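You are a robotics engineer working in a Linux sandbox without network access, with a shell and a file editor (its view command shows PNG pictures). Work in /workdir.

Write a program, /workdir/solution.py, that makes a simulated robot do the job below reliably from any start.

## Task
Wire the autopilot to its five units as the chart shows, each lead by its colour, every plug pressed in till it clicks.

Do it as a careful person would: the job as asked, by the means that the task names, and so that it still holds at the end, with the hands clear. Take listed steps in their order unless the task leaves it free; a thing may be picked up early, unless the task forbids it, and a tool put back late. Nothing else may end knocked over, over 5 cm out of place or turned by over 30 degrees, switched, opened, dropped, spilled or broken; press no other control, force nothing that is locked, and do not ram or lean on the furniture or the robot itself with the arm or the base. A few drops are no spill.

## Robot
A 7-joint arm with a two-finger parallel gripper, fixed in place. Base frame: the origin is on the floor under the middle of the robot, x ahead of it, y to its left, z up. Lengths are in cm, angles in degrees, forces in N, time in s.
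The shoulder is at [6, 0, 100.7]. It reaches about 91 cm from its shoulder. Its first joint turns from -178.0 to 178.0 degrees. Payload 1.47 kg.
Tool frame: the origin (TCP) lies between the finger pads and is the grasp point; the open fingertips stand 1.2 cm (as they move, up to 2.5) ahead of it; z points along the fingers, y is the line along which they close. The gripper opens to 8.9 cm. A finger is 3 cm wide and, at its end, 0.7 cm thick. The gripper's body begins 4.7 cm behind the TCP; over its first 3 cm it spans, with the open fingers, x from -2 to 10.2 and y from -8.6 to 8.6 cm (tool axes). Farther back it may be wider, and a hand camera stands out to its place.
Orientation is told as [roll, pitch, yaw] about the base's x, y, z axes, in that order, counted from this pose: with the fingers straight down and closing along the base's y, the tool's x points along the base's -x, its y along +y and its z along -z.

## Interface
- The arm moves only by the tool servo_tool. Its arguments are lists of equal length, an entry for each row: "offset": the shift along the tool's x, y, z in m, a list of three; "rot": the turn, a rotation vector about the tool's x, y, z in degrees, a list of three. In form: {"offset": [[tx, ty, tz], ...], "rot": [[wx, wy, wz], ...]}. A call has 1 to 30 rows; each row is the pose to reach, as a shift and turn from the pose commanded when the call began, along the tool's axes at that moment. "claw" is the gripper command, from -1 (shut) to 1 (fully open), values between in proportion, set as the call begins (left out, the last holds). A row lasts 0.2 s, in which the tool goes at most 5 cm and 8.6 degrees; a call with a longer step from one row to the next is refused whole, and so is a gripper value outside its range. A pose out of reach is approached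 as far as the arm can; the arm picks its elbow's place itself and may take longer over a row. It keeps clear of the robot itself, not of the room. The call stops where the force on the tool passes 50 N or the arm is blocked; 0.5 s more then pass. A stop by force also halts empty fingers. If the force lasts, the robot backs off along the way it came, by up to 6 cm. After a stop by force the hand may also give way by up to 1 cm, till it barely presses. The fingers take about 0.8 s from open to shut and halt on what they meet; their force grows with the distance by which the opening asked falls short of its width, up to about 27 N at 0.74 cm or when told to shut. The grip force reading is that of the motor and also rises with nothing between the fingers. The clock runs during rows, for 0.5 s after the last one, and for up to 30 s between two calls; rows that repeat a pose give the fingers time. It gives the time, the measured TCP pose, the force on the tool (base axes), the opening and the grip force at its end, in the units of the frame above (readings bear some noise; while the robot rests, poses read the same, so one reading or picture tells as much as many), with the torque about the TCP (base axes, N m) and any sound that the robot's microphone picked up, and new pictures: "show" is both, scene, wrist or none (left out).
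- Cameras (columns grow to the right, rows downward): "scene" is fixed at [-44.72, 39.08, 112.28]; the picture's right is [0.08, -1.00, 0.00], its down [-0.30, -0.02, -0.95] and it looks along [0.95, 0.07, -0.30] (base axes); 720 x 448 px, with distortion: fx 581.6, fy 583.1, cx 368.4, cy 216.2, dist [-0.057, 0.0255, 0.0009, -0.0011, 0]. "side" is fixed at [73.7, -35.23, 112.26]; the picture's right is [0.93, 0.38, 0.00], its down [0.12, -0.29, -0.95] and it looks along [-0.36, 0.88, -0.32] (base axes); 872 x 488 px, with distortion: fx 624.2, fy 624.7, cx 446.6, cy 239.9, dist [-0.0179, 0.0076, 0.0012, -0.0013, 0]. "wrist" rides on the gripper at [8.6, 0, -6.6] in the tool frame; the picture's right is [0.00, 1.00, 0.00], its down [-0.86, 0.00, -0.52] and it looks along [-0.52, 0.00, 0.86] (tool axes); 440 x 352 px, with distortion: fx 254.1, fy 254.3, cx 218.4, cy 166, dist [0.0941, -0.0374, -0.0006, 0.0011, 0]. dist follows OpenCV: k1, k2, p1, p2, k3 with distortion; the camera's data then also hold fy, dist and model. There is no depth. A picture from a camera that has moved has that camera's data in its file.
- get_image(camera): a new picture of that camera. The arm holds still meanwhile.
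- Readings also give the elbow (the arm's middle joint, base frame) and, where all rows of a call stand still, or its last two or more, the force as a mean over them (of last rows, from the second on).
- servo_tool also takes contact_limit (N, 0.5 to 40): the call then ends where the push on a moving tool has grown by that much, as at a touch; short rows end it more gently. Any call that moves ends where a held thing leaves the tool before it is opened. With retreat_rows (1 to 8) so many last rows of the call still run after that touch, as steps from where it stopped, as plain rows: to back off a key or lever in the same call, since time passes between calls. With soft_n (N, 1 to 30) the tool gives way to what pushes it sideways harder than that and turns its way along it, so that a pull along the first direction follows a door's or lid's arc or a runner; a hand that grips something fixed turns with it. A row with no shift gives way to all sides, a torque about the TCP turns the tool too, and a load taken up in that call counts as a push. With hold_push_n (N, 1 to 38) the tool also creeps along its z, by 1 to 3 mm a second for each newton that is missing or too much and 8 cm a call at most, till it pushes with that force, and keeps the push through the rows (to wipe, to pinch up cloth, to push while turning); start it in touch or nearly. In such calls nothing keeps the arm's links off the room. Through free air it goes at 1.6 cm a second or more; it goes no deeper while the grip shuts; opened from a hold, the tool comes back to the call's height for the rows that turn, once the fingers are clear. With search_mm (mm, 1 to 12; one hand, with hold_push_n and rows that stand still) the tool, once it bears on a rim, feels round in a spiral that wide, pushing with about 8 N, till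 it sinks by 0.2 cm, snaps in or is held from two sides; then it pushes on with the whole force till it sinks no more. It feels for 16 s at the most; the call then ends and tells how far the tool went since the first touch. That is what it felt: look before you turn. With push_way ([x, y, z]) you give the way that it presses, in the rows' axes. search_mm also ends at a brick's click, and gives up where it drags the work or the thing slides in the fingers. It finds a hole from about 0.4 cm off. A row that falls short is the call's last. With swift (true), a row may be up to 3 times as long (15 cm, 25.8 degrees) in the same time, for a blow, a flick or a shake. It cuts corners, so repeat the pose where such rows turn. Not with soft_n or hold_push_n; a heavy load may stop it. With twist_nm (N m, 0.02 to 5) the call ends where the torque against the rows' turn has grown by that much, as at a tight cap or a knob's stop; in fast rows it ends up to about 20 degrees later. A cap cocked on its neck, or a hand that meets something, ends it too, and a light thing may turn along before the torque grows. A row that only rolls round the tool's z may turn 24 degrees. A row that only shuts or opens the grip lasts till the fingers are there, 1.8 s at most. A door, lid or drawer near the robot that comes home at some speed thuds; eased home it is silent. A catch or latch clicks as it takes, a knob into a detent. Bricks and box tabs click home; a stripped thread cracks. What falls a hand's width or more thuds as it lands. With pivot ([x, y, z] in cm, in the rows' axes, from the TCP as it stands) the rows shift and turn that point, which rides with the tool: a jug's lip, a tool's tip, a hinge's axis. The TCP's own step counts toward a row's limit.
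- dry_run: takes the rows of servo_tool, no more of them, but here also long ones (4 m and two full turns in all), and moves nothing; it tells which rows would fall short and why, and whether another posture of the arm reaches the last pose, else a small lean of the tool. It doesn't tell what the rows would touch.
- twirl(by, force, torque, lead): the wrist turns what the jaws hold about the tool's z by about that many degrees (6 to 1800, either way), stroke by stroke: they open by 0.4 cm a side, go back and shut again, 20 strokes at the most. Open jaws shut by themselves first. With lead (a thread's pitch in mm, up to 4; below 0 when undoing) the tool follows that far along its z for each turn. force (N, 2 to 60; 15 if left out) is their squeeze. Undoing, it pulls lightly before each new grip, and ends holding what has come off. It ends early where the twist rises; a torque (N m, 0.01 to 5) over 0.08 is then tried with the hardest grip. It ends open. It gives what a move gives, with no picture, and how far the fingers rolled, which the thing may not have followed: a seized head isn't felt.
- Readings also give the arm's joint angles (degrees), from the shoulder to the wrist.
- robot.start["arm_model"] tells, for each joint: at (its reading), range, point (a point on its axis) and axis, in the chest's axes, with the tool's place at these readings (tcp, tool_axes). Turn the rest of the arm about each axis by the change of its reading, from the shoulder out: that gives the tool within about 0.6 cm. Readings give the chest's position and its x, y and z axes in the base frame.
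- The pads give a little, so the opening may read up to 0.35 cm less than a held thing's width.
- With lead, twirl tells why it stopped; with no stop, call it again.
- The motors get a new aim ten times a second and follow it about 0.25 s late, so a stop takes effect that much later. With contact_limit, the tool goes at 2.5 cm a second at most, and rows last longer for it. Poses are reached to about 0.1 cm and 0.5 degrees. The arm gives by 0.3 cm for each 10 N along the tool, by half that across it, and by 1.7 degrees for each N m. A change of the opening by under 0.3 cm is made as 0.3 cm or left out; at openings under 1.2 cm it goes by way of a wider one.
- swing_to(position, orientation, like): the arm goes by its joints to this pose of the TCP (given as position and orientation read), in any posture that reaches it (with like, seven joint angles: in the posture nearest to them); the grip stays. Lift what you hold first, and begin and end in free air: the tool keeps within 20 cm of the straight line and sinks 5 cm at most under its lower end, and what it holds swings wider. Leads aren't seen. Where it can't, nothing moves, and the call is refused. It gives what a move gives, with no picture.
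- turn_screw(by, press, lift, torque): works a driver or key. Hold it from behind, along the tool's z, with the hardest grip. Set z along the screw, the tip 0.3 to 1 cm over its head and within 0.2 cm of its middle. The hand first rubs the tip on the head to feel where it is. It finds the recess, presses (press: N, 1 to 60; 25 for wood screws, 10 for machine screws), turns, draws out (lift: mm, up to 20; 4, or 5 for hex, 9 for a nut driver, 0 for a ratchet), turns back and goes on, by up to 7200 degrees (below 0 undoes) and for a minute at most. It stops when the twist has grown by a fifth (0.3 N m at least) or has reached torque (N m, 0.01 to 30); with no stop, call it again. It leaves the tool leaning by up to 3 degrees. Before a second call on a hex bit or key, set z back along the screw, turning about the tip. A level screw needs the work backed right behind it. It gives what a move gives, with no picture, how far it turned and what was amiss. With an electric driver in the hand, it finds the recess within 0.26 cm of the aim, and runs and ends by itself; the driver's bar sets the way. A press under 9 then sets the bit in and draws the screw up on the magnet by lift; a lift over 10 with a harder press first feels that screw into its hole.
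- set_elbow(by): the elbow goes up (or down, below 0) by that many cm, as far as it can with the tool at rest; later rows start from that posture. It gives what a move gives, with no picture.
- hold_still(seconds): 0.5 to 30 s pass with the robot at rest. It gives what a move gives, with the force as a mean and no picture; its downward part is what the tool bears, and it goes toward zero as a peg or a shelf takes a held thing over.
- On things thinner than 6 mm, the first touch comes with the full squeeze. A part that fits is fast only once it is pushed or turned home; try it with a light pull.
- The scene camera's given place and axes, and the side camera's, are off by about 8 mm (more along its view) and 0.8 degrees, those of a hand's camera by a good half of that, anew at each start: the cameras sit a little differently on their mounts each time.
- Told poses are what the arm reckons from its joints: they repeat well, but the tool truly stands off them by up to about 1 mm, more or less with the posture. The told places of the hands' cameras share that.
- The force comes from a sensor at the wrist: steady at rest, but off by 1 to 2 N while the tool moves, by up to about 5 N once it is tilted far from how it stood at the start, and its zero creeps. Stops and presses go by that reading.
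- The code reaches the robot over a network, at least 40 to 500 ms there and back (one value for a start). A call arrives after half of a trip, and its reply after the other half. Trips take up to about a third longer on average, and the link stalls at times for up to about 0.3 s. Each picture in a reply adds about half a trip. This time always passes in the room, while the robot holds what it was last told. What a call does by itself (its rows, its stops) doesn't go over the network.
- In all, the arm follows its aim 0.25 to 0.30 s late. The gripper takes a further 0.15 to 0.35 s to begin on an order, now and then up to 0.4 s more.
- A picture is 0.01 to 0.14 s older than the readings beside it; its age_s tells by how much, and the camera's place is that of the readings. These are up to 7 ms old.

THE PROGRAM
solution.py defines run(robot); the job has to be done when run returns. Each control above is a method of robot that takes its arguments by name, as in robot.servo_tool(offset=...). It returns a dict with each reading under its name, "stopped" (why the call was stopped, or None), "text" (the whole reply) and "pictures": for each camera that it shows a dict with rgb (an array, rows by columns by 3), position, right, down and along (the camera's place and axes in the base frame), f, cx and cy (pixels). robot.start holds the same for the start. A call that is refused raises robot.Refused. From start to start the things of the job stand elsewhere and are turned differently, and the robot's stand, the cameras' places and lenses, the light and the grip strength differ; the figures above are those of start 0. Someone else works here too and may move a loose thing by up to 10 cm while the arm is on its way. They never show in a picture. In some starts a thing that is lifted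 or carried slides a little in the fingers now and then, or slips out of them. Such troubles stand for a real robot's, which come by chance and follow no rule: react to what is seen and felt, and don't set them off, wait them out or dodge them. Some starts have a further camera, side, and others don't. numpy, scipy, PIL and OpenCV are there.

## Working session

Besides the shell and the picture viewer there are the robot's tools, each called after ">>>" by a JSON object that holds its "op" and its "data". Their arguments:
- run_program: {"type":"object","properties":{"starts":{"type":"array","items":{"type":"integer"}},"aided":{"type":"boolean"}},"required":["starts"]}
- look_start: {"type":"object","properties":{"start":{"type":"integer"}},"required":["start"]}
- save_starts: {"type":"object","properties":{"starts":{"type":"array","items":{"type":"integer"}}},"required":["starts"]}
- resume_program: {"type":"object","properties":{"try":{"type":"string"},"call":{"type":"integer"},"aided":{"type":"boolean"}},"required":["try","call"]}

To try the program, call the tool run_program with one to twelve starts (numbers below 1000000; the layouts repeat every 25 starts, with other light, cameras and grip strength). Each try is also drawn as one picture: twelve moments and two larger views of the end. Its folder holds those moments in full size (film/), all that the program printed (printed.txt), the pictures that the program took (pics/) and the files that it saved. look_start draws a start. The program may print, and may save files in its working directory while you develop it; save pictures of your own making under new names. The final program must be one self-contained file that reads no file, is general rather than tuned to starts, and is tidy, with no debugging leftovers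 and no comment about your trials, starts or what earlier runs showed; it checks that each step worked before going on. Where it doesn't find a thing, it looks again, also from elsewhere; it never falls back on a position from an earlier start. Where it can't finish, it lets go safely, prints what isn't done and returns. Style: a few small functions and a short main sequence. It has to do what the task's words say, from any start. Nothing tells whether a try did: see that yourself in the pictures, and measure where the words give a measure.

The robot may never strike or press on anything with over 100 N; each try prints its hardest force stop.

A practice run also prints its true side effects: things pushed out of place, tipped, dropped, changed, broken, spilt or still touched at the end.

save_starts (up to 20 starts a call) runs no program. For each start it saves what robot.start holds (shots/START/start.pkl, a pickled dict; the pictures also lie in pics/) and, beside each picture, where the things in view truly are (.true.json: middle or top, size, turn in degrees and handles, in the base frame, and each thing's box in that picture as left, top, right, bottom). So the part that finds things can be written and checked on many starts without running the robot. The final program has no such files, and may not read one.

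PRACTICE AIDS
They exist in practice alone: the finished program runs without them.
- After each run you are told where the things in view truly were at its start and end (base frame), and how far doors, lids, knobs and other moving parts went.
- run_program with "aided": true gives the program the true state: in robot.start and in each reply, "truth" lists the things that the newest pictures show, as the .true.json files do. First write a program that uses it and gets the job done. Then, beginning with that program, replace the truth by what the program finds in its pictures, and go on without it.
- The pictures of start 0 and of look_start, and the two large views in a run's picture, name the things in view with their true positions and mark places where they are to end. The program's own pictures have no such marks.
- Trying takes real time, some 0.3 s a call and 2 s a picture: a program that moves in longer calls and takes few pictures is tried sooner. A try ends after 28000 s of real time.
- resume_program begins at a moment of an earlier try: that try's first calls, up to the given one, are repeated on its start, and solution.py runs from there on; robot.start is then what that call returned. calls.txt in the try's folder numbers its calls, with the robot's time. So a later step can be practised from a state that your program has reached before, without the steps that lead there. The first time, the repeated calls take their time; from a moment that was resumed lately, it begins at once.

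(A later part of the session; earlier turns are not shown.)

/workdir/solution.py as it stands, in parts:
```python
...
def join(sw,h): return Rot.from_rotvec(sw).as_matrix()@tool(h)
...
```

View /workdir/dev/m_scene1.png

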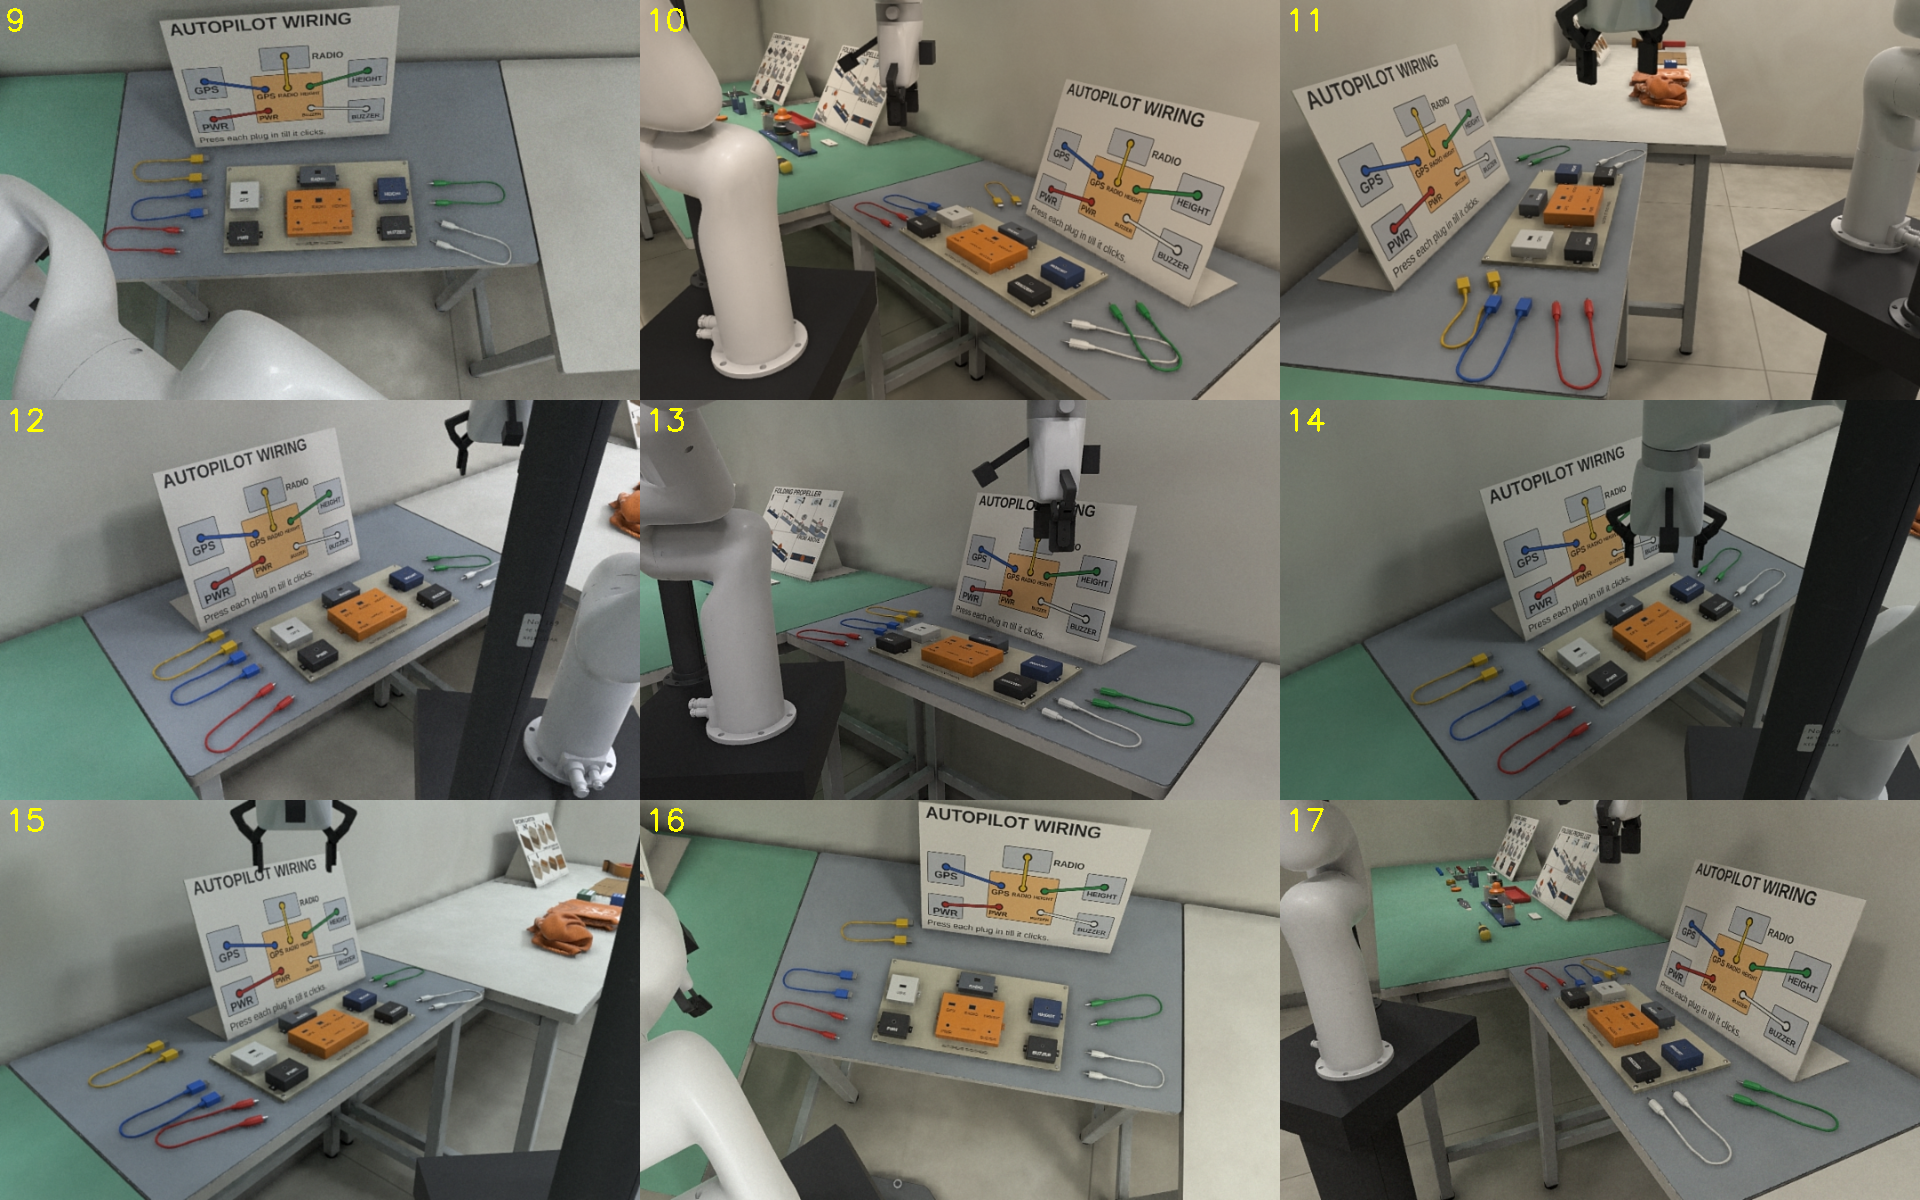

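```bash
mkdir -p /workdir/src && cd /workdir/src && cat > a_base.py <<'E'
"""Wires the autopilot to its five units: looks, picks up each plug and presses it in till it clicks.

Lengths are in cm and angles in degrees. Poses are 4 x 4 matrices in the base frame.
The board's frame lies on the table under the autopilot, x to the right, y away from the robot.
A plug's frame lies in its front face, z along the pin, y along the wide side.
"""
from collections import namedtuple
from itertools import product

import cv2
import numpy as np
from scipy import ndimage
from scipy.optimize import least_squares, linear_sum_assignment
from scipy.spatial import cKDTree
from scipy.spatial.transform import Rotation
from scipy.special import ndtr
import pickle, time  #D
np.set_printoptions(precision=2, suppress=True, linewidth=200)  #D
LOG = []  #D

# ---------------------------------------------------------------- the parts

# sockets: the unit's and the autopilot's; hole and body: width, and thickness or 0 if round;
# line: the ends of the lead's line on the chart.
Link = namedtuple('Link', 'name sockets hole body pin line')
LINKS = (
    Link('GPS', ((-15, 4.7, 2.8), (-4.2, 2.3, 3.2)), (1.3, .55), (1.7, 1.2), .9, ((-15.8, 17.3), (-4.5, 14.6))),
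    Link('RADIO', ((0, 8.5, 3.2), (0, 2.3, 3.2)), (1.25, .85), (1.7, 1.2), 1.3, ((0, 21.8), (0, 14.6))),
    Link('HEIGHT', ((15, 4.7, 3.2), (4.2, 2.3, 3.2)), (.42, 0), (1.2, 0), 1.4, ((15.8, 17.4), (4.4, 14.6))),
    Link('PWR', ((-15, -3.3, 3.), (-4.2, -2.3, 3.2)), (.62, 0), (1.2, 0), 1., ((-15.8, 7.9), (-4.5, 9.1))),
    Link('BUZZER', ((15, -3.3, 2.8), (4.2, -2.3, 3.2)), (.42, 0), (1.2, 0), 1.4, ((15.8, 8.1), (4.4, 9.1))),
)
# The plate, the autopilot and the units: x from, x to, y from, y to, height.
CASES = ((-19.2, 19.2, -7, 11.8, .6), (-6.3, 6.3, -4.5, 4.6, 3.2), (-3.7, 3.7, 6.2, 10, 3.2),
         (-17.8, -12.2, 1.4, 7.2, 2.8), (12.2, 17.8, 1.9, 6.8, 3.2),
         (-17.8, -12.2, -5.8, -1.2, 3.), (12.2, 17.8, -5.8, -1.4, 2.8))
BODY, RELIEF = 2.6, .9
CHART_WIDTH, CHART_HEIGHT, CHART_LEAN = 42, 30.5, 18
UP = np.array([0, 0, 1.])


class Trouble(Exception):
    """A step did not work."""


# ---------------------------------------------------------------- poses

def unit(v):
    return v / np.linalg.norm(v, axis=-1, keepdims=True)


def norm(v):
    return np.linalg.norm(v, axis=-1)


def heading(angle):
    return np.array([np.cos(np.radians(angle)), np.sin(np.radians(angle)), 0])


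def pose(place=(0, 0, 0), axes=np.eye(3)):
    out = np.eye(4)
    out[:3, :3], out[:3, 3] = axes, place
    return out


def turn(x=0, y=0, z=0):
    return pose(axes=Rotation.from_rotvec([x, y, z], degrees=True).as_matrix())


def aimed(place, z, x):
    """The pose at place with this z axis and its x axis as near to x as can be."""
    z = unit(np.asarray(z, float))
    y = unit(np.cross(z, x))
    return pose(place, np.c_[np.cross(y, z), y, z])


def raised(frame, height):
    return pose(UP * height) @ frame


def carry(frame, points):
    """Points given in a frame, or in each of a stack of frames, seen from outside."""
    points = np.asarray(points, float)
    if frame.ndim == 2:
        return points @ frame[:3, :3].T + frame[:3, 3]
    return points @ np.swapaxes(frame[:, :3, :3], 1, 2) + frame[:, None, :3, 3]


def grid(*axes):
    return np.stack(np.meshgrid(*axes, indexing='ij'), -1).reshape(-1, len(axes)).astype(float)


inv = np.linalg.inv
E
cat > b_kin.py <<'E'


# ---------------------------------------------------------------- the arm's build

SHOULDER, MAST = np.array([6, 0, 100.7]), np.array([-10, 17.])
UPPER, FORE, HAND = np.array([5.25, 0, 29.3]), np.array([-7.75, 0, 34.25]), np.array([-7.6, 0, 24.7])
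LOW, HIGH = np.array([-175, -116, -175, -3, -175, -95, -175]), np.array([175, 118, 175, 181, 175, 178, 175])
JOINT_WEIGHT = np.array([.6, 1.5, .6, 1.5, .7, 1, .5])
DOWN = turn(y=180)
MOUNT = aimed((8.6, 0, -6.6), (-.517, 0, .856), (0, 1, 0))
TIP, WIDE = 2.5, 8.87
# The hand's bulk behind the fingers, as balls: x, y, z, radius.
BULK = np.array([(0, y, z, r) for y in (-2.4, 0, 2.4) for z, r in ((-7.5, 2.9), (-10.5, 3.5), (-13.5, 3.7))]
                + [(-4.2, y, z, 1.9) for y in (-1.5, 1.5) for z in (-9.2, -11.3)]
                + [(9.1, 0, -8.5, 2.1), (6.3, 0, -10.8, 1.2), (0, 0, -18, 5), (0, 0, -24, 6)])
# One finger with its levers, y counted from the pad.
FINGER = np.array([(x, y, z, 0) for x in (-1.5, -.5, .5, 1.5) for y in (0, .7) for z in (TIP, 1.7, .8, -.4, -1.7)]
                  + [(x, 1.25, z, 0) for x in (-.85, .85) for z in (1.5, .3, -.9)]
                  + [(0, .8, -2.3, 1.4), (0, 2.3, -3.4, 1.5), (0, 3.6, -4.3, 1.6), (0, 3.2, -6.3, 1.6)])


def finger(width, side):
    return (FINGER + [0, width / 2, 0, 0]) * [1, side, 1, 1]


def hand_balls(width):
    return np.vstack([finger(width, 1), finger(width, -1), BULK])


def spin(angles, axis):
    return Rotation.from_rotvec(np.outer(angles, np.eye(3)[axis])).as_matrix()


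def forward(postures):
    """The tool's poses, the elbows and the wrists of a stack of postures."""
    q = np.radians(np.atleast_2d(postures)).T
    upper = spin(q[0], 2) @ spin(q[1], 1) @ spin(q[2], 2)
    fore = upper @ spin(q[3], 1)
    hand = fore @ spin(q[4], 2) @ spin(q[5], 1)
    elbow = SHOULDER + upper @ UPPER
    wrist = elbow + fore @ FORE
    tools = np.tile(np.eye(4), (len(hand), 1, 1))
    tools[:, :3, :3], tools[:, :3, 3] = hand @ spin(q[6] + np.pi, 2), wrist + hand @ HAND
    return tools, elbow, wrist


def inverse(tool):
    """The postures that reach a pose, found in closed form for each angle of the last joint."""
    q7 = np.radians(np.arange(-170, 170.1, 2.5))
    hand = tool[:3, :3] @ spin(-q7 - np.pi, 2)
    reach = tool[:3, 3] - hand @ HAND - SHOULDER
    bend = (norm(reach) ** 2 - UPPER @ UPPER - FORE @ FORE) / (2 * norm(UPPER) * norm(FORE))
    q7, hand, reach, bend = (v[abs(bend) < 1] for v in (q7, hand, reach, bend))
    if not len(q7):
        return np.zeros((0, 7))
    q4 = np.arccos(bend) + np.arctan2(UPPER[0], UPPER[2]) - np.arctan2(FORE[0], FORE[2])
    elbow = spin(q4, 1)
    w, w0 = unit(reach), unit(UPPER + elbow @ FORE)
    n0 = np.cross([0, 1., 0], w0)
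    along = (hand[:, :, 1] * w).sum(1)
    across = hand[:, :, 1] - along[:, None] * w + 1e-9
    cos = -(elbow[:, :, 2] * w0).sum(1) * along / ((elbow[:, :, 2] * n0).sum(1) * norm(across))
    sin = np.sqrt(np.maximum(1 - cos ** 2, 0))
    found = []
    for swivel, flip in product((1, -1), (1, -1)):
        n = cos[:, None] * unit(across) + swivel * sin[:, None] * np.cross(w, unit(across))
        upper = np.stack([n, np.cross(w, n), w], -1) @ np.stack([n0, np.cross(w0, n0), w0], -2)
        rest = np.swapaxes(upper @ elbow, 1, 2) @ hand
        found.append(np.c_[np.arctan2(flip * upper[:, 1, 2], flip * upper[:, 0, 2]),
                           flip * np.arccos(np.clip(upper[:, 2, 2], -1, 1)),
                           np.arctan2(flip * upper[:, 2, 1], -flip * upper[:, 2, 0]), q4,
                           np.arctan2(-rest[:, 0, 1], rest[:, 1, 1]),
                           np.arctan2(-rest[:, 2, 0], rest[:, 2, 2]), q7][abs(cos) < 1])
    found = np.degrees(np.vstack(found))
    return found[((found > LOW + 4) & (found < HIGH - 4)).all(1)]


def excess(value):
    return np.maximum(value, 0) ** 2


def strain(postures):
    """How awkward postures are: near the mast, the robot's own body or a joint's end, or with a low elbow."""
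    q = np.atleast_2d(postures)
    _, elbow, wrist = forward(q)
    upper_end = SHOULDER + spin(np.radians(q[:, 0]), 2) @ spin(np.radians(q[:, 1]), 1) @ UP * UPPER[2]
    mast = np.min([norm(p[:, :2] - MAST) for p in (upper_end, elbow, (elbow + wrist) / 2, wrist)], 0)
    return (.3 * excess(17 - mast) + .03 * excess(116 - elbow[:, 2]) + .1 * excess(88 - wrist[:, 2])
            + .03 * excess(q[:, 3] - 150) + .02 * excess(38 - q[:, 3]) + .004 * excess(15 - abs(q[:, 5]))
            + .01 * excess(abs(q[:, [0, 4, 6]]) - [140, 150, 155]).sum(1) + .001 * excess(abs(q[:, 2]) - 55)
            + .02 * excess(-70 - q[:, 5]) + .02 * excess(q[:, 5] - 140))


def lean_and_twist(tool):
    """A pose's turn, split into the lean of the fingers and the twist of the camera off the arm's bearing."""
    z = tool[:3, 2]
    axis = np.cross(z, UP) + 1e-12
    lean = unit(axis) * np.arctan2(norm(axis), -z[2])
    x = Rotation.from_rotvec(-lean).as_matrix() @ tool[:3, 0]
    wrist = tool[:3, 3] - HAND[2] * z - SHOULDER
    bearing = np.degrees(np.arctan2(wrist[1], wrist[0]))
    return lean, bearing + (np.degrees(np.arctan2(x[1], x[0])) - bearing + 180) % 360 - 180


def between(first, last, rounds=0):
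    """Closely spaced poses from one pose to another. rounds: whole turns added to the twist, or None: the fewest."""
    (lean0, twist0), (lean1, twist1) = lean_and_twist(first), lean_and_twist(last)
    twist = (twist1 - twist0 + 180) % 360 - 180 if rounds is None else twist1 - twist0 + 360 * rounds
    shift = last[:3, 3] - first[:3, 3]
    steps = int(max(norm(shift) / 2.5, np.hypot(np.degrees(norm(lean1 - lean0)), twist) / 8)) + 1
    return [pose(first[:3, 3] + f * shift, Rotation.from_rotvec(lean0 + f * (lean1 - lean0)).as_matrix())
            @ turn(z=twist0 + f * twist - 180) @ DOWN for f in np.arange(1, steps + 1) / steps]
E
cat > c_world.py <<'E'


# ---------------------------------------------------------------- what is known of the room

class World:
    """The board, the chart, the seated plugs and the leads, as last seen."""

    def __init__(self, board):
        self.board, self.chart = board, None
        self.colour = {}
        self.seated = set()
        self.leads = {}

    def socket(self, link, end):
        return carry(self.board, link.sockets[end])

    def height(self, points):
        return points[..., 2] - self.board[2, 3]

    def solids(self):
        """Boxes, each as the pose of its middle and its half sizes."""
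        boxes = [(self.board @ pose(((x0 + x1) / 2, (y0 + y1) / 2, 0)), ((x1 - x0) / 2, (y1 - y0) / 2, top))
                 for x0, x1, y0, y1, top in CASES]
        boxes += [(self.board @ pose(link.sockets[end]), (link.body[0] / 2, .6, BODY + RELIEF))
                  for link, end in self.seated]
        if self.chart is None:
            return boxes + [(self.board @ pose((0, 36, 0)), (40, 20, CHART_HEIGHT))]
        return boxes + [(self.chart @ pose((0, 8, CHART_HEIGHT / 2)), (CHART_WIDTH / 2, 8, CHART_HEIGHT / 2))]

    def gap(self, points):
        """The distance from points to the nearest solid thing on the table."""
        gaps = []
        for frame, half in self.solids():
            out = abs(carry(inv(frame), points)) - half
            gaps.append(norm(np.maximum(out, 0)) + np.minimum(out.max(-1), 0))
        return np.min(gaps, 0)

    def hand_room(self, tools, width):
        """The least room round the hand at each pose, short of the margin that its bulk needs."""
        balls = hand_balls(width)
        points = carry(np.reshape(tools, (-1, 4, 4)), balls[:, :3])
        return (np.minimum(self.gap(points), self.height(points)) - balls[:, 3] - .5 * (balls[:, 3] > 0)).min(1)

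    def arm_room(self, postures):
        """The least room round the forearm in each posture."""
        _, elbow, wrist = forward(postures)
        points = np.stack([elbow + f * (wrist - elbow) for f in (.3, .65, 1)], 1)
        return np.minimum(self.gap(points), self.height(points)).min(1) - 8

    def lofty(self, postures, floor):
        """Whether each posture is clear of everything, with the whole hand this high over the table."""
        tools, balls = forward(postures)[0], hand_balls(WIDE)[::3]
        low = (self.height(carry(tools, balls[:, :3])) - balls[:, 3]).min(1)
        return (low > floor) & (self.hand_room(tools, WIDE) > min(floor, 2)) & (self.arm_room(postures) > 1)


def postures_along(world, tools, start=None):
    """The easiest run of postures through the poses and its cost, or None."""
    last, cost, trail = None if start is None else start[None], np.zeros(1), []
    for tool in tools:
        options = inverse(tool)
        if not len(options):
            return None
        load = strain(options) + excess(1 - world.arm_room(options))
        keep = load < load.min() + 25
        options, load = options[keep], load[keep]
        if last is None:
            links, cost = np.zeros(len(options), int), load
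        else:
            steps = .006 * (((options[:, None] - last) * JOINT_WEIGHT) ** 2).sum(2) + cost
            links, cost = steps.argmin(1), steps.min(1) + .2 * load
        trail.append((options, links))
        last = options
    cost += load
    run, index = [], cost.argmin()
    for options, links in trail[::-1]:
        run.insert(0, options[index])
        index = links[index]
    run = np.array(run if start is None else [start] + run)
    places = forward(run)[0][:, :3, 3]
    stray = norm(forward((run[1:] + run[:-1]) / 2)[0][:, :3, 3] - (places[1:] + places[:-1]) / 2)
    if stray.max() > 2 or world.arm_room(run).min() < -1:
        return None
    return run[-len(tools):], cost.min()
E
cat > d_arm.py <<'E'


# ---------------------------------------------------------------- moving

class Arm:
    """The robot's controls in terms of poses, with its last readings."""

    def __init__(self, robot):
        self.robot, self.random = robot, np.random.default_rng(0)
        self.mount_fix, self.tint = np.eye(4), np.ones(3)
        self.note(robot.start)

    def note(self, reply, aim=None):
        self.reply, self.joints, self.width = reply, np.array(reply['joint angles'], float), reply['width']
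        self.tool = pose(reply['position'], Rotation.from_euler('xyz', reply['orientation'], True).as_matrix()) @ DOWN
        lost = aim is None or reply['stopped'] or norm(aim[:3, 3] - self.tool[:3, 3]) > .7
        self.aim = self.tool if lost else aim
        return reply

    def servo(self, tools, **options):
        rows = inv(self.aim) @ np.array(tools)
        return self.note(self.robot.servo_tool(
            offset=(rows[:, :3, 3] / 100).tolist(),
            rot=Rotation.from_matrix(rows[:, :3, :3]).as_rotvec(degrees=True).tolist(), **options), tools[-1])

    def slide(self, tool, **options):
        """A short straight move; tells whether it got there."""
        return not self.servo(between(self.aim, tool, None) + [tool], **options)['stopped']

    def jaws(self, width):
        self.servo([self.aim] * 6, claw=float(2 * width / WIDE - 1))

    def swing(self, posture):
        tool = forward(posture)[0][0]
        angles = Rotation.from_matrix((tool @ DOWN)[:3, :3]).as_euler('xyz', True)
        reply = self.robot.swing_to(position=tool[:3, 3].tolist(), orientation=angles.tolist(), like=posture.tolist())
        if self.note(reply, tool)['stopped']:
            raise Trouble('the arm was stopped: ' + str(reply['stopped']))

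    def follow(self, postures):
        """Goes through a run of postures in as few swings as keep the tool on its way."""
        run = np.vstack([self.joints, postures])
        tools, at = forward(run)[0], 0
        marks = carry(tools, [(0, 0, TIP), (8, 0, -8)])
        while at < len(run) - 1:
            to = at + 1
            while to + 1 < len(run):
                line = forward(np.linspace(run[at], run[to + 1], to + 2 - at))[0]
                if norm(carry(line, [(0, 0, TIP), (8, 0, -8)]) - marks[at:to + 2]).max() > 1.2:
                    break
                to += 1
            try:
                self.swing(run[to])
            except self.robot.Refused:
                print('   refused', run[at].round(), run[to].round())  #D
                if self.servo(between(self.aim, tools[at + 1], None) + list(tools[at + 2:to + 1]))['stopped']:
                    raise Trouble('the arm was stopped')
            at = to

    def travel(self, world, goal, floor=12):
        """Goes to a posture high over everything, by way of another if the direct way is not clear."""
        for attempt in range(400):
            way = np.linspace(self.joints, goal, 24)
            if attempt:
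                via = (self.joints + goal) / 2 + self.random.normal(0, min(5 + attempt / 4, 50), 7) / JOINT_WEIGHT / 2
                via = np.clip(via, LOW + 8, HIGH - 8)
                way = np.vstack([np.linspace(self.joints, via, 13), np.linspace(via, goal, 12)[1:]])
            ends = world.height(forward(way[[0, -1]])[0][:, :3, 3]).min()
            if not world.lofty(way[2:-2], min(floor, ends - 4.5)).all():
                continue
            if strain(way).max() > strain(way[[0, -1]]).max() + 15 + attempt / 8:
                continue
            try:
                for leg in ([way[12], goal] if attempt else [goal]):
                    pieces = int(abs((leg - self.joints) * JOINT_WEIGHT).max() / 45) + 1
                    for posture in np.linspace(self.joints, leg, pieces + 1)[1:]:
                        self.swing(posture)
                return
            except self.robot.Refused:
                print('   travel refused', self.joints.round(), posture.round())  #D
        raise Trouble('no free way for the arm')

    def look(self):
        """A picture from the hand's camera, once the arm is at rest."""
        self.note(self.robot.hold_still(seconds=.5), self.aim)
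        reply = self.robot.get_image(camera='wrist')
        LOG.append(dict(pic=reply['pictures']['wrist'], tool=self.tool, width=self.width, truth=reply.get('truth'), tag=TAG[0]))  #D
        return View(reply['pictures']['wrist'], self)

    def look_at(self, world, target, side, slant, distance, floor=14):
        """A picture of the target from this side and this far off the plumb line, or None if out of reach."""
        back = heading(side) * np.sin(np.radians(slant)) + UP * np.cos(np.radians(slant))
        camera = aimed(target + distance * back, -back, heading(side + 90))
        options = np.vstack([inverse(camera @ turn(z=roll) @ inv(MOUNT))[::2] for roll in range(0, 360, 20)])
        if not len(options):
            return None
        cost = strain(options) + norm((options - self.joints) * JOINT_WEIGHT) / 30
        options = options[np.argsort(cost)[:(cost < 15).sum()]]
        for some in np.array_split(options, len(options) // 40 + 1):
            if len(some) and (clear := world.lofty(some, floor)).any():
                self.travel(world, some[clear][0])
                return self.look()
        return None
TAG = ['']  #D
E
cat > e_see.py <<'E'


# ---------------------------------------------------------------- pictures

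class View:
    """A picture from the hand's camera and where it was taken."""

    def __init__(self, picture, arm):
        self.arm, self.rgb = arm, picture['rgb']
        self.told = pose(picture['position'], np.c_[picture['right'], picture['down'], picture['along']])
        self.focal = np.array([picture['f'], picture['fy']])
        self.centre, self.lens = np.array([picture['cx'], picture['cy']]), np.array(picture['dist'], float)
        self.tool, self.width = arm.tool, arm.width

    @property
    def camera(self):
        return self.told @ self.arm.mount_fix

    def pixels(self, points):
        seen = carry(inv(self.camera), points)
        x, y = np.moveaxis(np.clip(seen[..., :2] / np.maximum(seen[..., 2:], .5), -1.4, 1.4), -1, 0)
        k1, k2, p1, p2 = self.lens[:4]
        r = x * x + y * y
        k = 1 + k1 * r + k2 * r * r
        return np.stack([x * k + 2 * p1 * x * y + p2 * (r + 2 * x * x),
                         y * k + 2 * p2 * x * y + p1 * (r + 2 * y * y)], -1) * self.focal + self.centre

    def rays(self, pixels):
        flat = cv2.undistortPoints(((pixels - self.centre) / self.focal).reshape(-1, 1, 2), np.eye(3), self.lens)
        return unit(np.c_[flat[:, 0], np.ones(len(flat))]) @ self.camera[:3, :3].T

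    def on_level(self, pixels, z):
        rays, eye = self.rays(pixels), self.camera[:3, 3]
        return eye + rays * ((z - eye[2]) / rays[:, 2:])

    def read(self, image, points, outside=0.):
        """The image's values where the points show."""
        column, row = np.moveaxis(self.pixels(points), -1, 0)
        return ndimage.map_coordinates(image, [row, column], order=1, cval=outside, output=np.float32)

    def open_view(self):
        """1 where the fingers do not hide the room."""
        free = np.ones(self.rgb.shape[:2], np.uint8)
        for side in (1, -1):
            balls = finger(self.width, side)
            for part in (balls[:-4], balls[-4:]):
                points = (part[:, None, :3] + (part[:, None, 3:] + .25) * grid(*[(-1, 1)] * 3)).reshape(-1, 3)
                outline = cv2.convexHull(self.pixels(carry(self.tool, points)).astype(np.int32))
                cv2.fillConvexPoly(free, outline, 0)
        return free

    def orange(self, least_saturation):
        hue, saturation, value = np.moveaxis(cv2.cvtColor(self.rgb, cv2.COLOR_RGB2HSV), -1, 0)
        return ((hue > 6) & (hue < 20) & (saturation > least_saturation) & (value > 50)).astype(np.uint8)


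# ---------------------------------------------------------------- the board and the chart

def guess_boards(view, table):
    """Board poses for the orange patches that have the autopilot's size."""
    count, labels, stats, _ = cv2.connectedComponentsWithStats(view.orange(150))
    for index in 1 + np.argsort(-stats[1:, 4])[:3]:
        points = view.on_level(np.argwhere(labels == index)[:, ::-1], table + 2.8)
        (x, y), size, angle = cv2.minAreaRect(points[:, :2].astype(np.float32))
        if 11 < max(size) < 16.5 and 7.5 < min(size) < 13:
            away = np.degrees(np.arctan2(y - SHOULDER[1], x - SHOULDER[0]))
            angle += 90 * (size[0] < size[1])
            yield pose((x, y, table)) @ turn(z=away - 90 + (angle - away) % 180 - 90)


def find_hole(view, frame, hole, reach):
    """The pixel of a socket's hole near the frame's origin: a dark patch with a rim. None if not plain."""
    fine, wide, deep = 30, hole[0], hole[1] or hole[0]
    a, b, n = int((wide / 2 + .35) * fine), int((deep / 2 + .35) * fine), int(reach * fine)
    x, y = abs(np.mgrid[-a:a + 1, -b:b + 1]) / fine
    edge = np.maximum(x - wide / 2, y - deep / 2) if hole[1] else np.hypot(x, y) - wide / 2
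    blur = .55 * norm(frame[:3, 3] - view.camera[:3, 3]) / view.focal[0]
    basis = np.linalg.qr(np.c_[np.ones(edge.size), ndtr(-edge / blur).ravel(), ndtr((.07 - edge) / blur).ravel()])[0]
    patch = carry(frame, grid(np.arange(-a - n, a + n + 1), np.arange(-b - n, b + n + 1), [0]) / fine)
    fitted = total = 0
    for channel in np.moveaxis(view.rgb, -1, 0):
        flat = view.read(channel, patch).reshape(2 * (a + n) + 1, -1)
        flat -= flat.mean()
        parts = [cv2.matchTemplate(flat, k.reshape(edge.shape).astype(np.float32), cv2.TM_CCORR) for k in basis.T]
        fitted += parts[1] ** 2 + parts[2] ** 2
        total += cv2.matchTemplate(flat * flat, np.ones(edge.shape, np.float32), cv2.TM_CCORR) - parts[0] ** 2
    score = fitted / (total + 12 * edge.size)
    i, j = np.unravel_index(score.argmax(), score.shape)
    if score[i, j] < .6 or not (0 < i < 2 * n and 0 < j < 2 * n):
        return None
    peak = [.5 * (s[0] - s[2]) / (s[0] - 2 * s[1] + s[2]) for s in (score[i - 1:i + 2, j], score[i, j - 1:j + 2])]
    return view.pixels(carry(frame, np.array([i - n + peak[0], j - n + peak[1], 0]) / fine))


def adjust(arm, board, views, reach):
    """Fits the board's pose and the camera's true seat on the hand to the holes seen."""
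    holes = [(view, socket, find_hole(view, board @ pose(socket), link.hole, reach))
             for view in views for link in LINKS for socket in link.sockets
             if view.read(view.open_view(), carry(board, [socket]))[0] > .99]
    holes = [hole for hole in holes if hole[2] is not None]
    if len(holes) < 16:
        raise Trouble('the sockets were not found')

    def errors(v):
        arm.mount_fix = pose(v[:3]) @ turn(*v[3:6])
        moved = board @ pose(v[6:9]) @ turn(z=v[9])
        return np.concatenate([view.pixels(carry(moved, socket)) - pixel for view, socket, pixel in holes] + [v[:6] / 3])

    fit = least_squares(errors, np.zeros(10), loss='cauchy', f_scale=2.5 * reach).x
    print('adjust', len(holes), np.median(abs(errors(fit))).round(2), fit)  #D
    return board @ pose(fit[6:9]) @ turn(z=fit[9]), np.median(abs(errors(fit)))


def measure_board(arm, guess):
    """Looks at the board from several sides and returns its exact pose."""
    world = World(guess)
    front = np.degrees(np.arctan2(guess[1, 1], guess[0, 1])) + 180
    shots = ((0, 0, 8, 28), (0, 0, 35, 21), (-10, -70, 30, 21), (-10, 20, 10, 20), (-6, 80, 35, 22),
             (10, 70, 30, 21), (10, -20, 10, 20), (6, -80, 35, 22))
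    views = [arm.look_at(world, carry(guess, (x, 0, 3)), front + side, slant, distance, 7)
             for x, side, slant, distance in shots]
    views = [view for view in views if view]
    print('views', len(views))  #D
    for reach in (1.3, .6, .3):
        guess, error = adjust(arm, guess, views, reach)
    if error > .6:
        raise Trouble('the sockets do not match the board')
    plate = carry(guess, grid((-10.5, -9, 9, 10.5), np.arange(-4, 11), [.6]))
    shades = np.vstack([np.stack([view.read(c, plate, np.nan) for c in np.moveaxis(view.rgb, -1, 0)], 1) for view in views])
    arm.tint = np.nanmedian(shades, 0)
    print('tint', arm.tint)  #D
    return guess


def find_board(arm):
    """Sweeps the hand's camera over the bench till the board is found."""
    for bearing in (45, 75, 15, 105, -15, 45):
        try:
            arm.swing(np.array([bearing, -10, 0, 110, 0, 62, 0.]))
        except arm.robot.Refused:
            continue
        for guess in guess_boards(arm.look(), BENCH_HEIGHT):
            try:
                return World(measure_board(arm, guess))
            except Trouble as trouble:
                print('board', trouble)  #D
                arm.mount_fix = np.eye(4)
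    raise Trouble('the board was not found')
BENCH_HEIGHT = 73
E
cd /workdir && cat > build.py <<'E'
import sys,glob,re
src=''.join(open(f).read() for f in sorted(glob.glob('/workdir/src/*.py')))
mode=sys.argv[1] if len(sys.argv)>1 else 'dev'
open('/workdir/dev/lib.py','w').write(src)
if mode=='final': src=''.join(l for l in src.splitlines(True) if not l.rstrip().endswith('#D'))
elif mode!='dev': src+='\n'+open(mode).read()
open('/workdir/solution.py','w').write(src)
E
cat > dev/c1.py <<'E'
def run(robot):
    arm=Arm(robot); TAG[0]='board'; w=find_board(arm); print(w.board[:3,3],np.degrees(np.arctan2(w.board[1,1],w.board[0,1])))
    front=np.degrees(np.arctan2(w.board[1,1],w.board[0,1]))+180
    TAG[0]='chart'; arm.look_at(w,carry(w.board,(2,22,12)),front,55,40)
    for x in (-28,28):
        TAG[0]='L' if x<0 else 'R'
        for side in (0,90,180,270):
            for slant in (30,18,6):
                if arm.look_at(w,carry(w.board,(x,4,1)),front+side,slant,32): print(x,side,slant,arm.joints.round()); break
    pickle.dump(dict(log=LOG,board=w.board,fix=arm.mount_fix,tint=arm.tint),open('log.pkl','wb'))
E
python3 build.py dev/c1.py && cd dev && python3 -c "
from lib import *
q=np.array([40,20,-30,100,20,60,30.]);T=forward(q)[0][0]
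t=time.time();Q=inverse(T);print(time.time()-t,len(Q),abs(forward(Q)[0]-T).max())
print(MOUNT, between(T,T@turn(x=30))[-1]-T@turn(x=30))
print(forward([45,-10,0,110,0,62,0])[0][0]@MOUNT)
"; python3 -V
```

```text
0.0015995502471923828 77 5.739491726330925e-08
[[ 0.   -0.86 -0.52  8.6 ]
 [ 1.    0.    0.    0.  ]
 [ 0.   -0.52  0.86 -6.6 ]
 [ 0.    0.    0.    1.  ]] [[ 0.  0. -0.  0.]
 [ 0.  0.  0.  0.]
 [-0. -0.  0.  0.]
 [ 0.  0.  0.  0.]]
[[  0.71  -0.69  -0.16  45.71]
 [ -0.71  -0.69  -0.16  39.71]
 [  0.     0.23  -0.97 119.94]
 [  0.     0.     0.     1.  ]]
Python 3.13.15
```

>>> {"op": "run_program", "data": {"starts": [0,7], "aided": true}}

```text
start 0: the program ran to its end; ended at 90 s after 58 calls; force stops 0; side effects: none; picture: runs/013_start0/film.png
truly, at the start (base frame, cm): red lead middle [13.0, 65.5, 73.3]; red plug middle [18.3, 58.3, 73.6], turned -130.0 degrees; red plug middle [21.1, 61.6, 73.6], turned -130.0 degrees; blue lead middle [20.2, 69.3, 73.3]; blue plug middle [26.1, 62.6, 73.6], turned -124.0 degrees; blue plug middle [28.6, 66.2, 73.6], turned -124.0 degrees; yellow lead middle [23.9, 76.6, 73.3]; yellow plug middle [31.8, 72.0, 73.6], turned -106.0 degrees; yellow plug middle [33.0, 76.2, 73.6], turned -106.0 degrees; green lead middle [73.1, 28.7, 73.3]; green plug middle [65.1, 33.1, 73.6], turned 47.0 degrees; green plug middle [68.0, 36.4, 73.6], turned 47.0 degrees; white lead middle [65.2, 20.8, 73.3]; white plug middle [56.6, 24.0, 73.6], turned 56.0 degrees; white plug middle [59.1, 27.7, 73.6], turned 56.0 degrees
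truly, at the end (base frame, cm): red lead middle [13.0, 65.5, 73.3]; red plug middle [18.3, 58.3, 73.6], turned -130.0 degrees; red plug middle [21.1, 61.6, 73.6], turned -130.0 degrees; blue lead middle [20.2, 69.3, 73.3]; blue plug middle [26.1, 62.6, 73.6], turned -124.0 degrees; blue plug middle [28.6, 66.2, 73.6], turned -124.0 degrees; yellow lead middle [23.9, 76.6, 73.3]; yellow plug middle [31.8, 72.0, 73.6], turned -106.0 degrees; yellow plug middle [33.0, 76.2, 73.6], turned -106.0 degrees; green lead middle [73.1, 28.7, 73.3]; green plug middle [65.1, 33.1, 73.6], turned 47.0 degrees; green plug middle [68.0, 36.4, 73.6], turned 47.0 degrees; white lead middle [65.2, 20.8, 73.3]; white plug middle [56.6, 24.0, 73.6], turned 56.0 degrees; white plug middle [59.1, 27.7, 73.6], turned 56.0 degrees; wiring chart middle [64.9, 59.4, 87.5], turned -40.0 degrees
views 8
adjust 62 0.09 [-0.45 -0.08 -0.59  0.28 -0.25 -0.08 -0.87  0.22 -0.02 -0.18]
adjust 63 0.09 [-0.45 -0.08 -0.59  0.28 -0.25 -0.08 -0.   -0.   -0.    0.  ]
adjust 63 0.09 [-0.45 -0.08 -0.59  0.28 -0.25 -0.09 -0.    0.   -0.    0.  ]
tint [122.95 118.83 106.36]
[42.   44.75 72.98] 44.994986375080515
-28 0 30 [  20.   36.   64.   99.  -24.   50. -102.]
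-28 90 30 [ -1.  48.  62. 106.  32.  34. -92.]
-28 180 6 [ 38.  35.  37.  86.   1.  45. -38.]
-28 270 30 [ 80.  47.  12.  57. -27.  68.  -5.]
28 0 30 [ 56.  28. -42.  89.  19.  71. 146.]
28 90 30 [ 33.  35. -22.  76.  20.  63.  35.]
28 180 6 [ 62.  27. -33.  94. -13.  48.  56.]
28 270 30 [ 75.  33. -24. 100. -56.  62. 110.]

start 7: the program ran to its end; ended at 101 s after 66 calls; force stops 0; side effects: none; picture: runs/013_start7/film.png
truly, at the start (base frame, cm): red lead middle [16.3, 44.9, 73.3]; red plug middle [22.5, 38.4, 73.6], turned -123.0 degrees; red plug middle [24.9, 42.1, 73.6], turned -123.0 degrees; blue lead middle [20.3, 56.1, 73.3]; blue plug middle [26.8, 49.9, 73.6], turned -119.0 degrees; blue plug middle [28.9, 53.7, 73.6], turned -119.0 degrees; yellow lead middle [33.6, 64.1, 73.3]; yellow plug middle [35.3, 55.0, 73.6], turned -155.0 degrees; yellow plug middle [39.3, 56.9, 73.6], turned -155.0 degrees; green lead middle [73.2, 3.1, 73.3]; green plug middle [66.4, 9.2, 73.6], turned 35.0 degrees; green plug middle [70.0, 11.7, 73.6], turned 35.0 degrees; white lead middle [64.7, -1.0, 73.3]; white plug middle [57.0, 4.0, 73.6], turned 43.0 degrees; white plug middle [60.2, 7.0, 73.6], turned 43.0 degrees
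truly, at the end (base frame, cm): red lead middle [16.3, 44.9, 73.3]; red plug middle [22.5, 38.4, 73.6], turned -123.0 degrees; red plug middle [24.9, 42.1, 73.6], turned -123.0 degrees; blue lead middle [20.3, 56.1, 73.3]; blue plug middle [26.8, 49.9, 73.6], turned -119.0 degrees; blue plug middle [28.9, 53.7, 73.6], turned -119.0 degrees; yellow lead middle [33.6, 64.1, 73.3]; yellow plug middle [35.3, 55.0, 73.6], turned -155.0 degrees; yellow plug middle [39.3, 56.9, 73.6], turned -155.0 degrees; green lead middle [73.2, 3.1, 73.3]; green plug middle [66.4, 9.2, 73.6], turned 35.0 degrees; green plug middle [70.0, 11.7, 73.6], turned 35.0 degrees; white lead middle [64.7, -1.0, 73.3]; white plug middle [57.0, 4.0, 73.6], turned 43.0 degrees; white plug middle [60.2, 7.0, 73.6], turned 43.0 degrees; wiring chart middle [64.2, 41.4, 87.5], turned -57.0 degrees
views 8
adjust 55 0.1 [-0.65  0.34 -0.62 -0.23 -0.11 -0.18 -0.27 -0.83  0.02  0.24]
adjust 63 0.1 [-0.63  0.33 -0.61 -0.23 -0.14 -0.18 -0.    0.   -0.   -0.  ]
adjust 63 0.1 [-0.63  0.34 -0.61 -0.22 -0.15 -0.18  0.    0.   -0.    0.  ]
tint [130.72 116.43  97.15]
[45.43 27.17 73.02] 45.06603598807214
-28 0 30 [ -14.    8.   58.  128. -133.  -35.   34.]
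-28 90 30 [  -8.   16.   40.  126. -118.  -34.  111.]
-28 180 6 [  65.   23.  -16.   90. -149.  -51.  132.]
-28 270 30 [  90.   52.  -40.   48. -152.  -78.  124.]
28 0 30 [ -32.   49.   11.   78. -126.  -70.   36.]
28 90 30 [-40.  44.  54.  81. -20.  59.  20.]
28 180 6 [-46.  39.  61.  92. -13.  55. -53.]
28 270 30 [-44.  31.  68. 103. -30.  57. -85.]
```

```bash
cd /workdir && python3 - <<'E'
import re
s=open('src/b_kin.py').read()
s=s.replace("+ .02 * excess(-70 - q[:, 5]) + .02 * excess(q[:, 5] - 140))","+ .02 * excess(-70 - q[:, 5]) + .02 * excess(q[:, 5] - 140) + .0005 * excess(abs(q[:, 4]) - 80))")
open('src/b_kin.py','w').write(s)
s=open('src/e_see.py').read()
s=s.replace("    print('adjust', len(holes), np.median(abs(errors(fit))).round(2), fit)  #D\n","")
s=s.replace("    print('views', len(views))  #D\n","").replace("    print('tint', arm.tint)  #D\n","    print('board', len(views), error.round(2), arm.tint, guess[:3, 3])  #D\n")
open('src/e_see.py','w').write(s)
s=open('dev/c1.py').read()
s=s.replace("print(x,side,slant,arm.joints.round()); break","break").replace("; print(w.board[:3,3],np.degrees(np.arctan2(w.board[1,1],w.board[0,1])))","")
open('dev/c1.py','w').write(s)
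E
python3 build.py dev/c1.py
```

```text
(no output)
```

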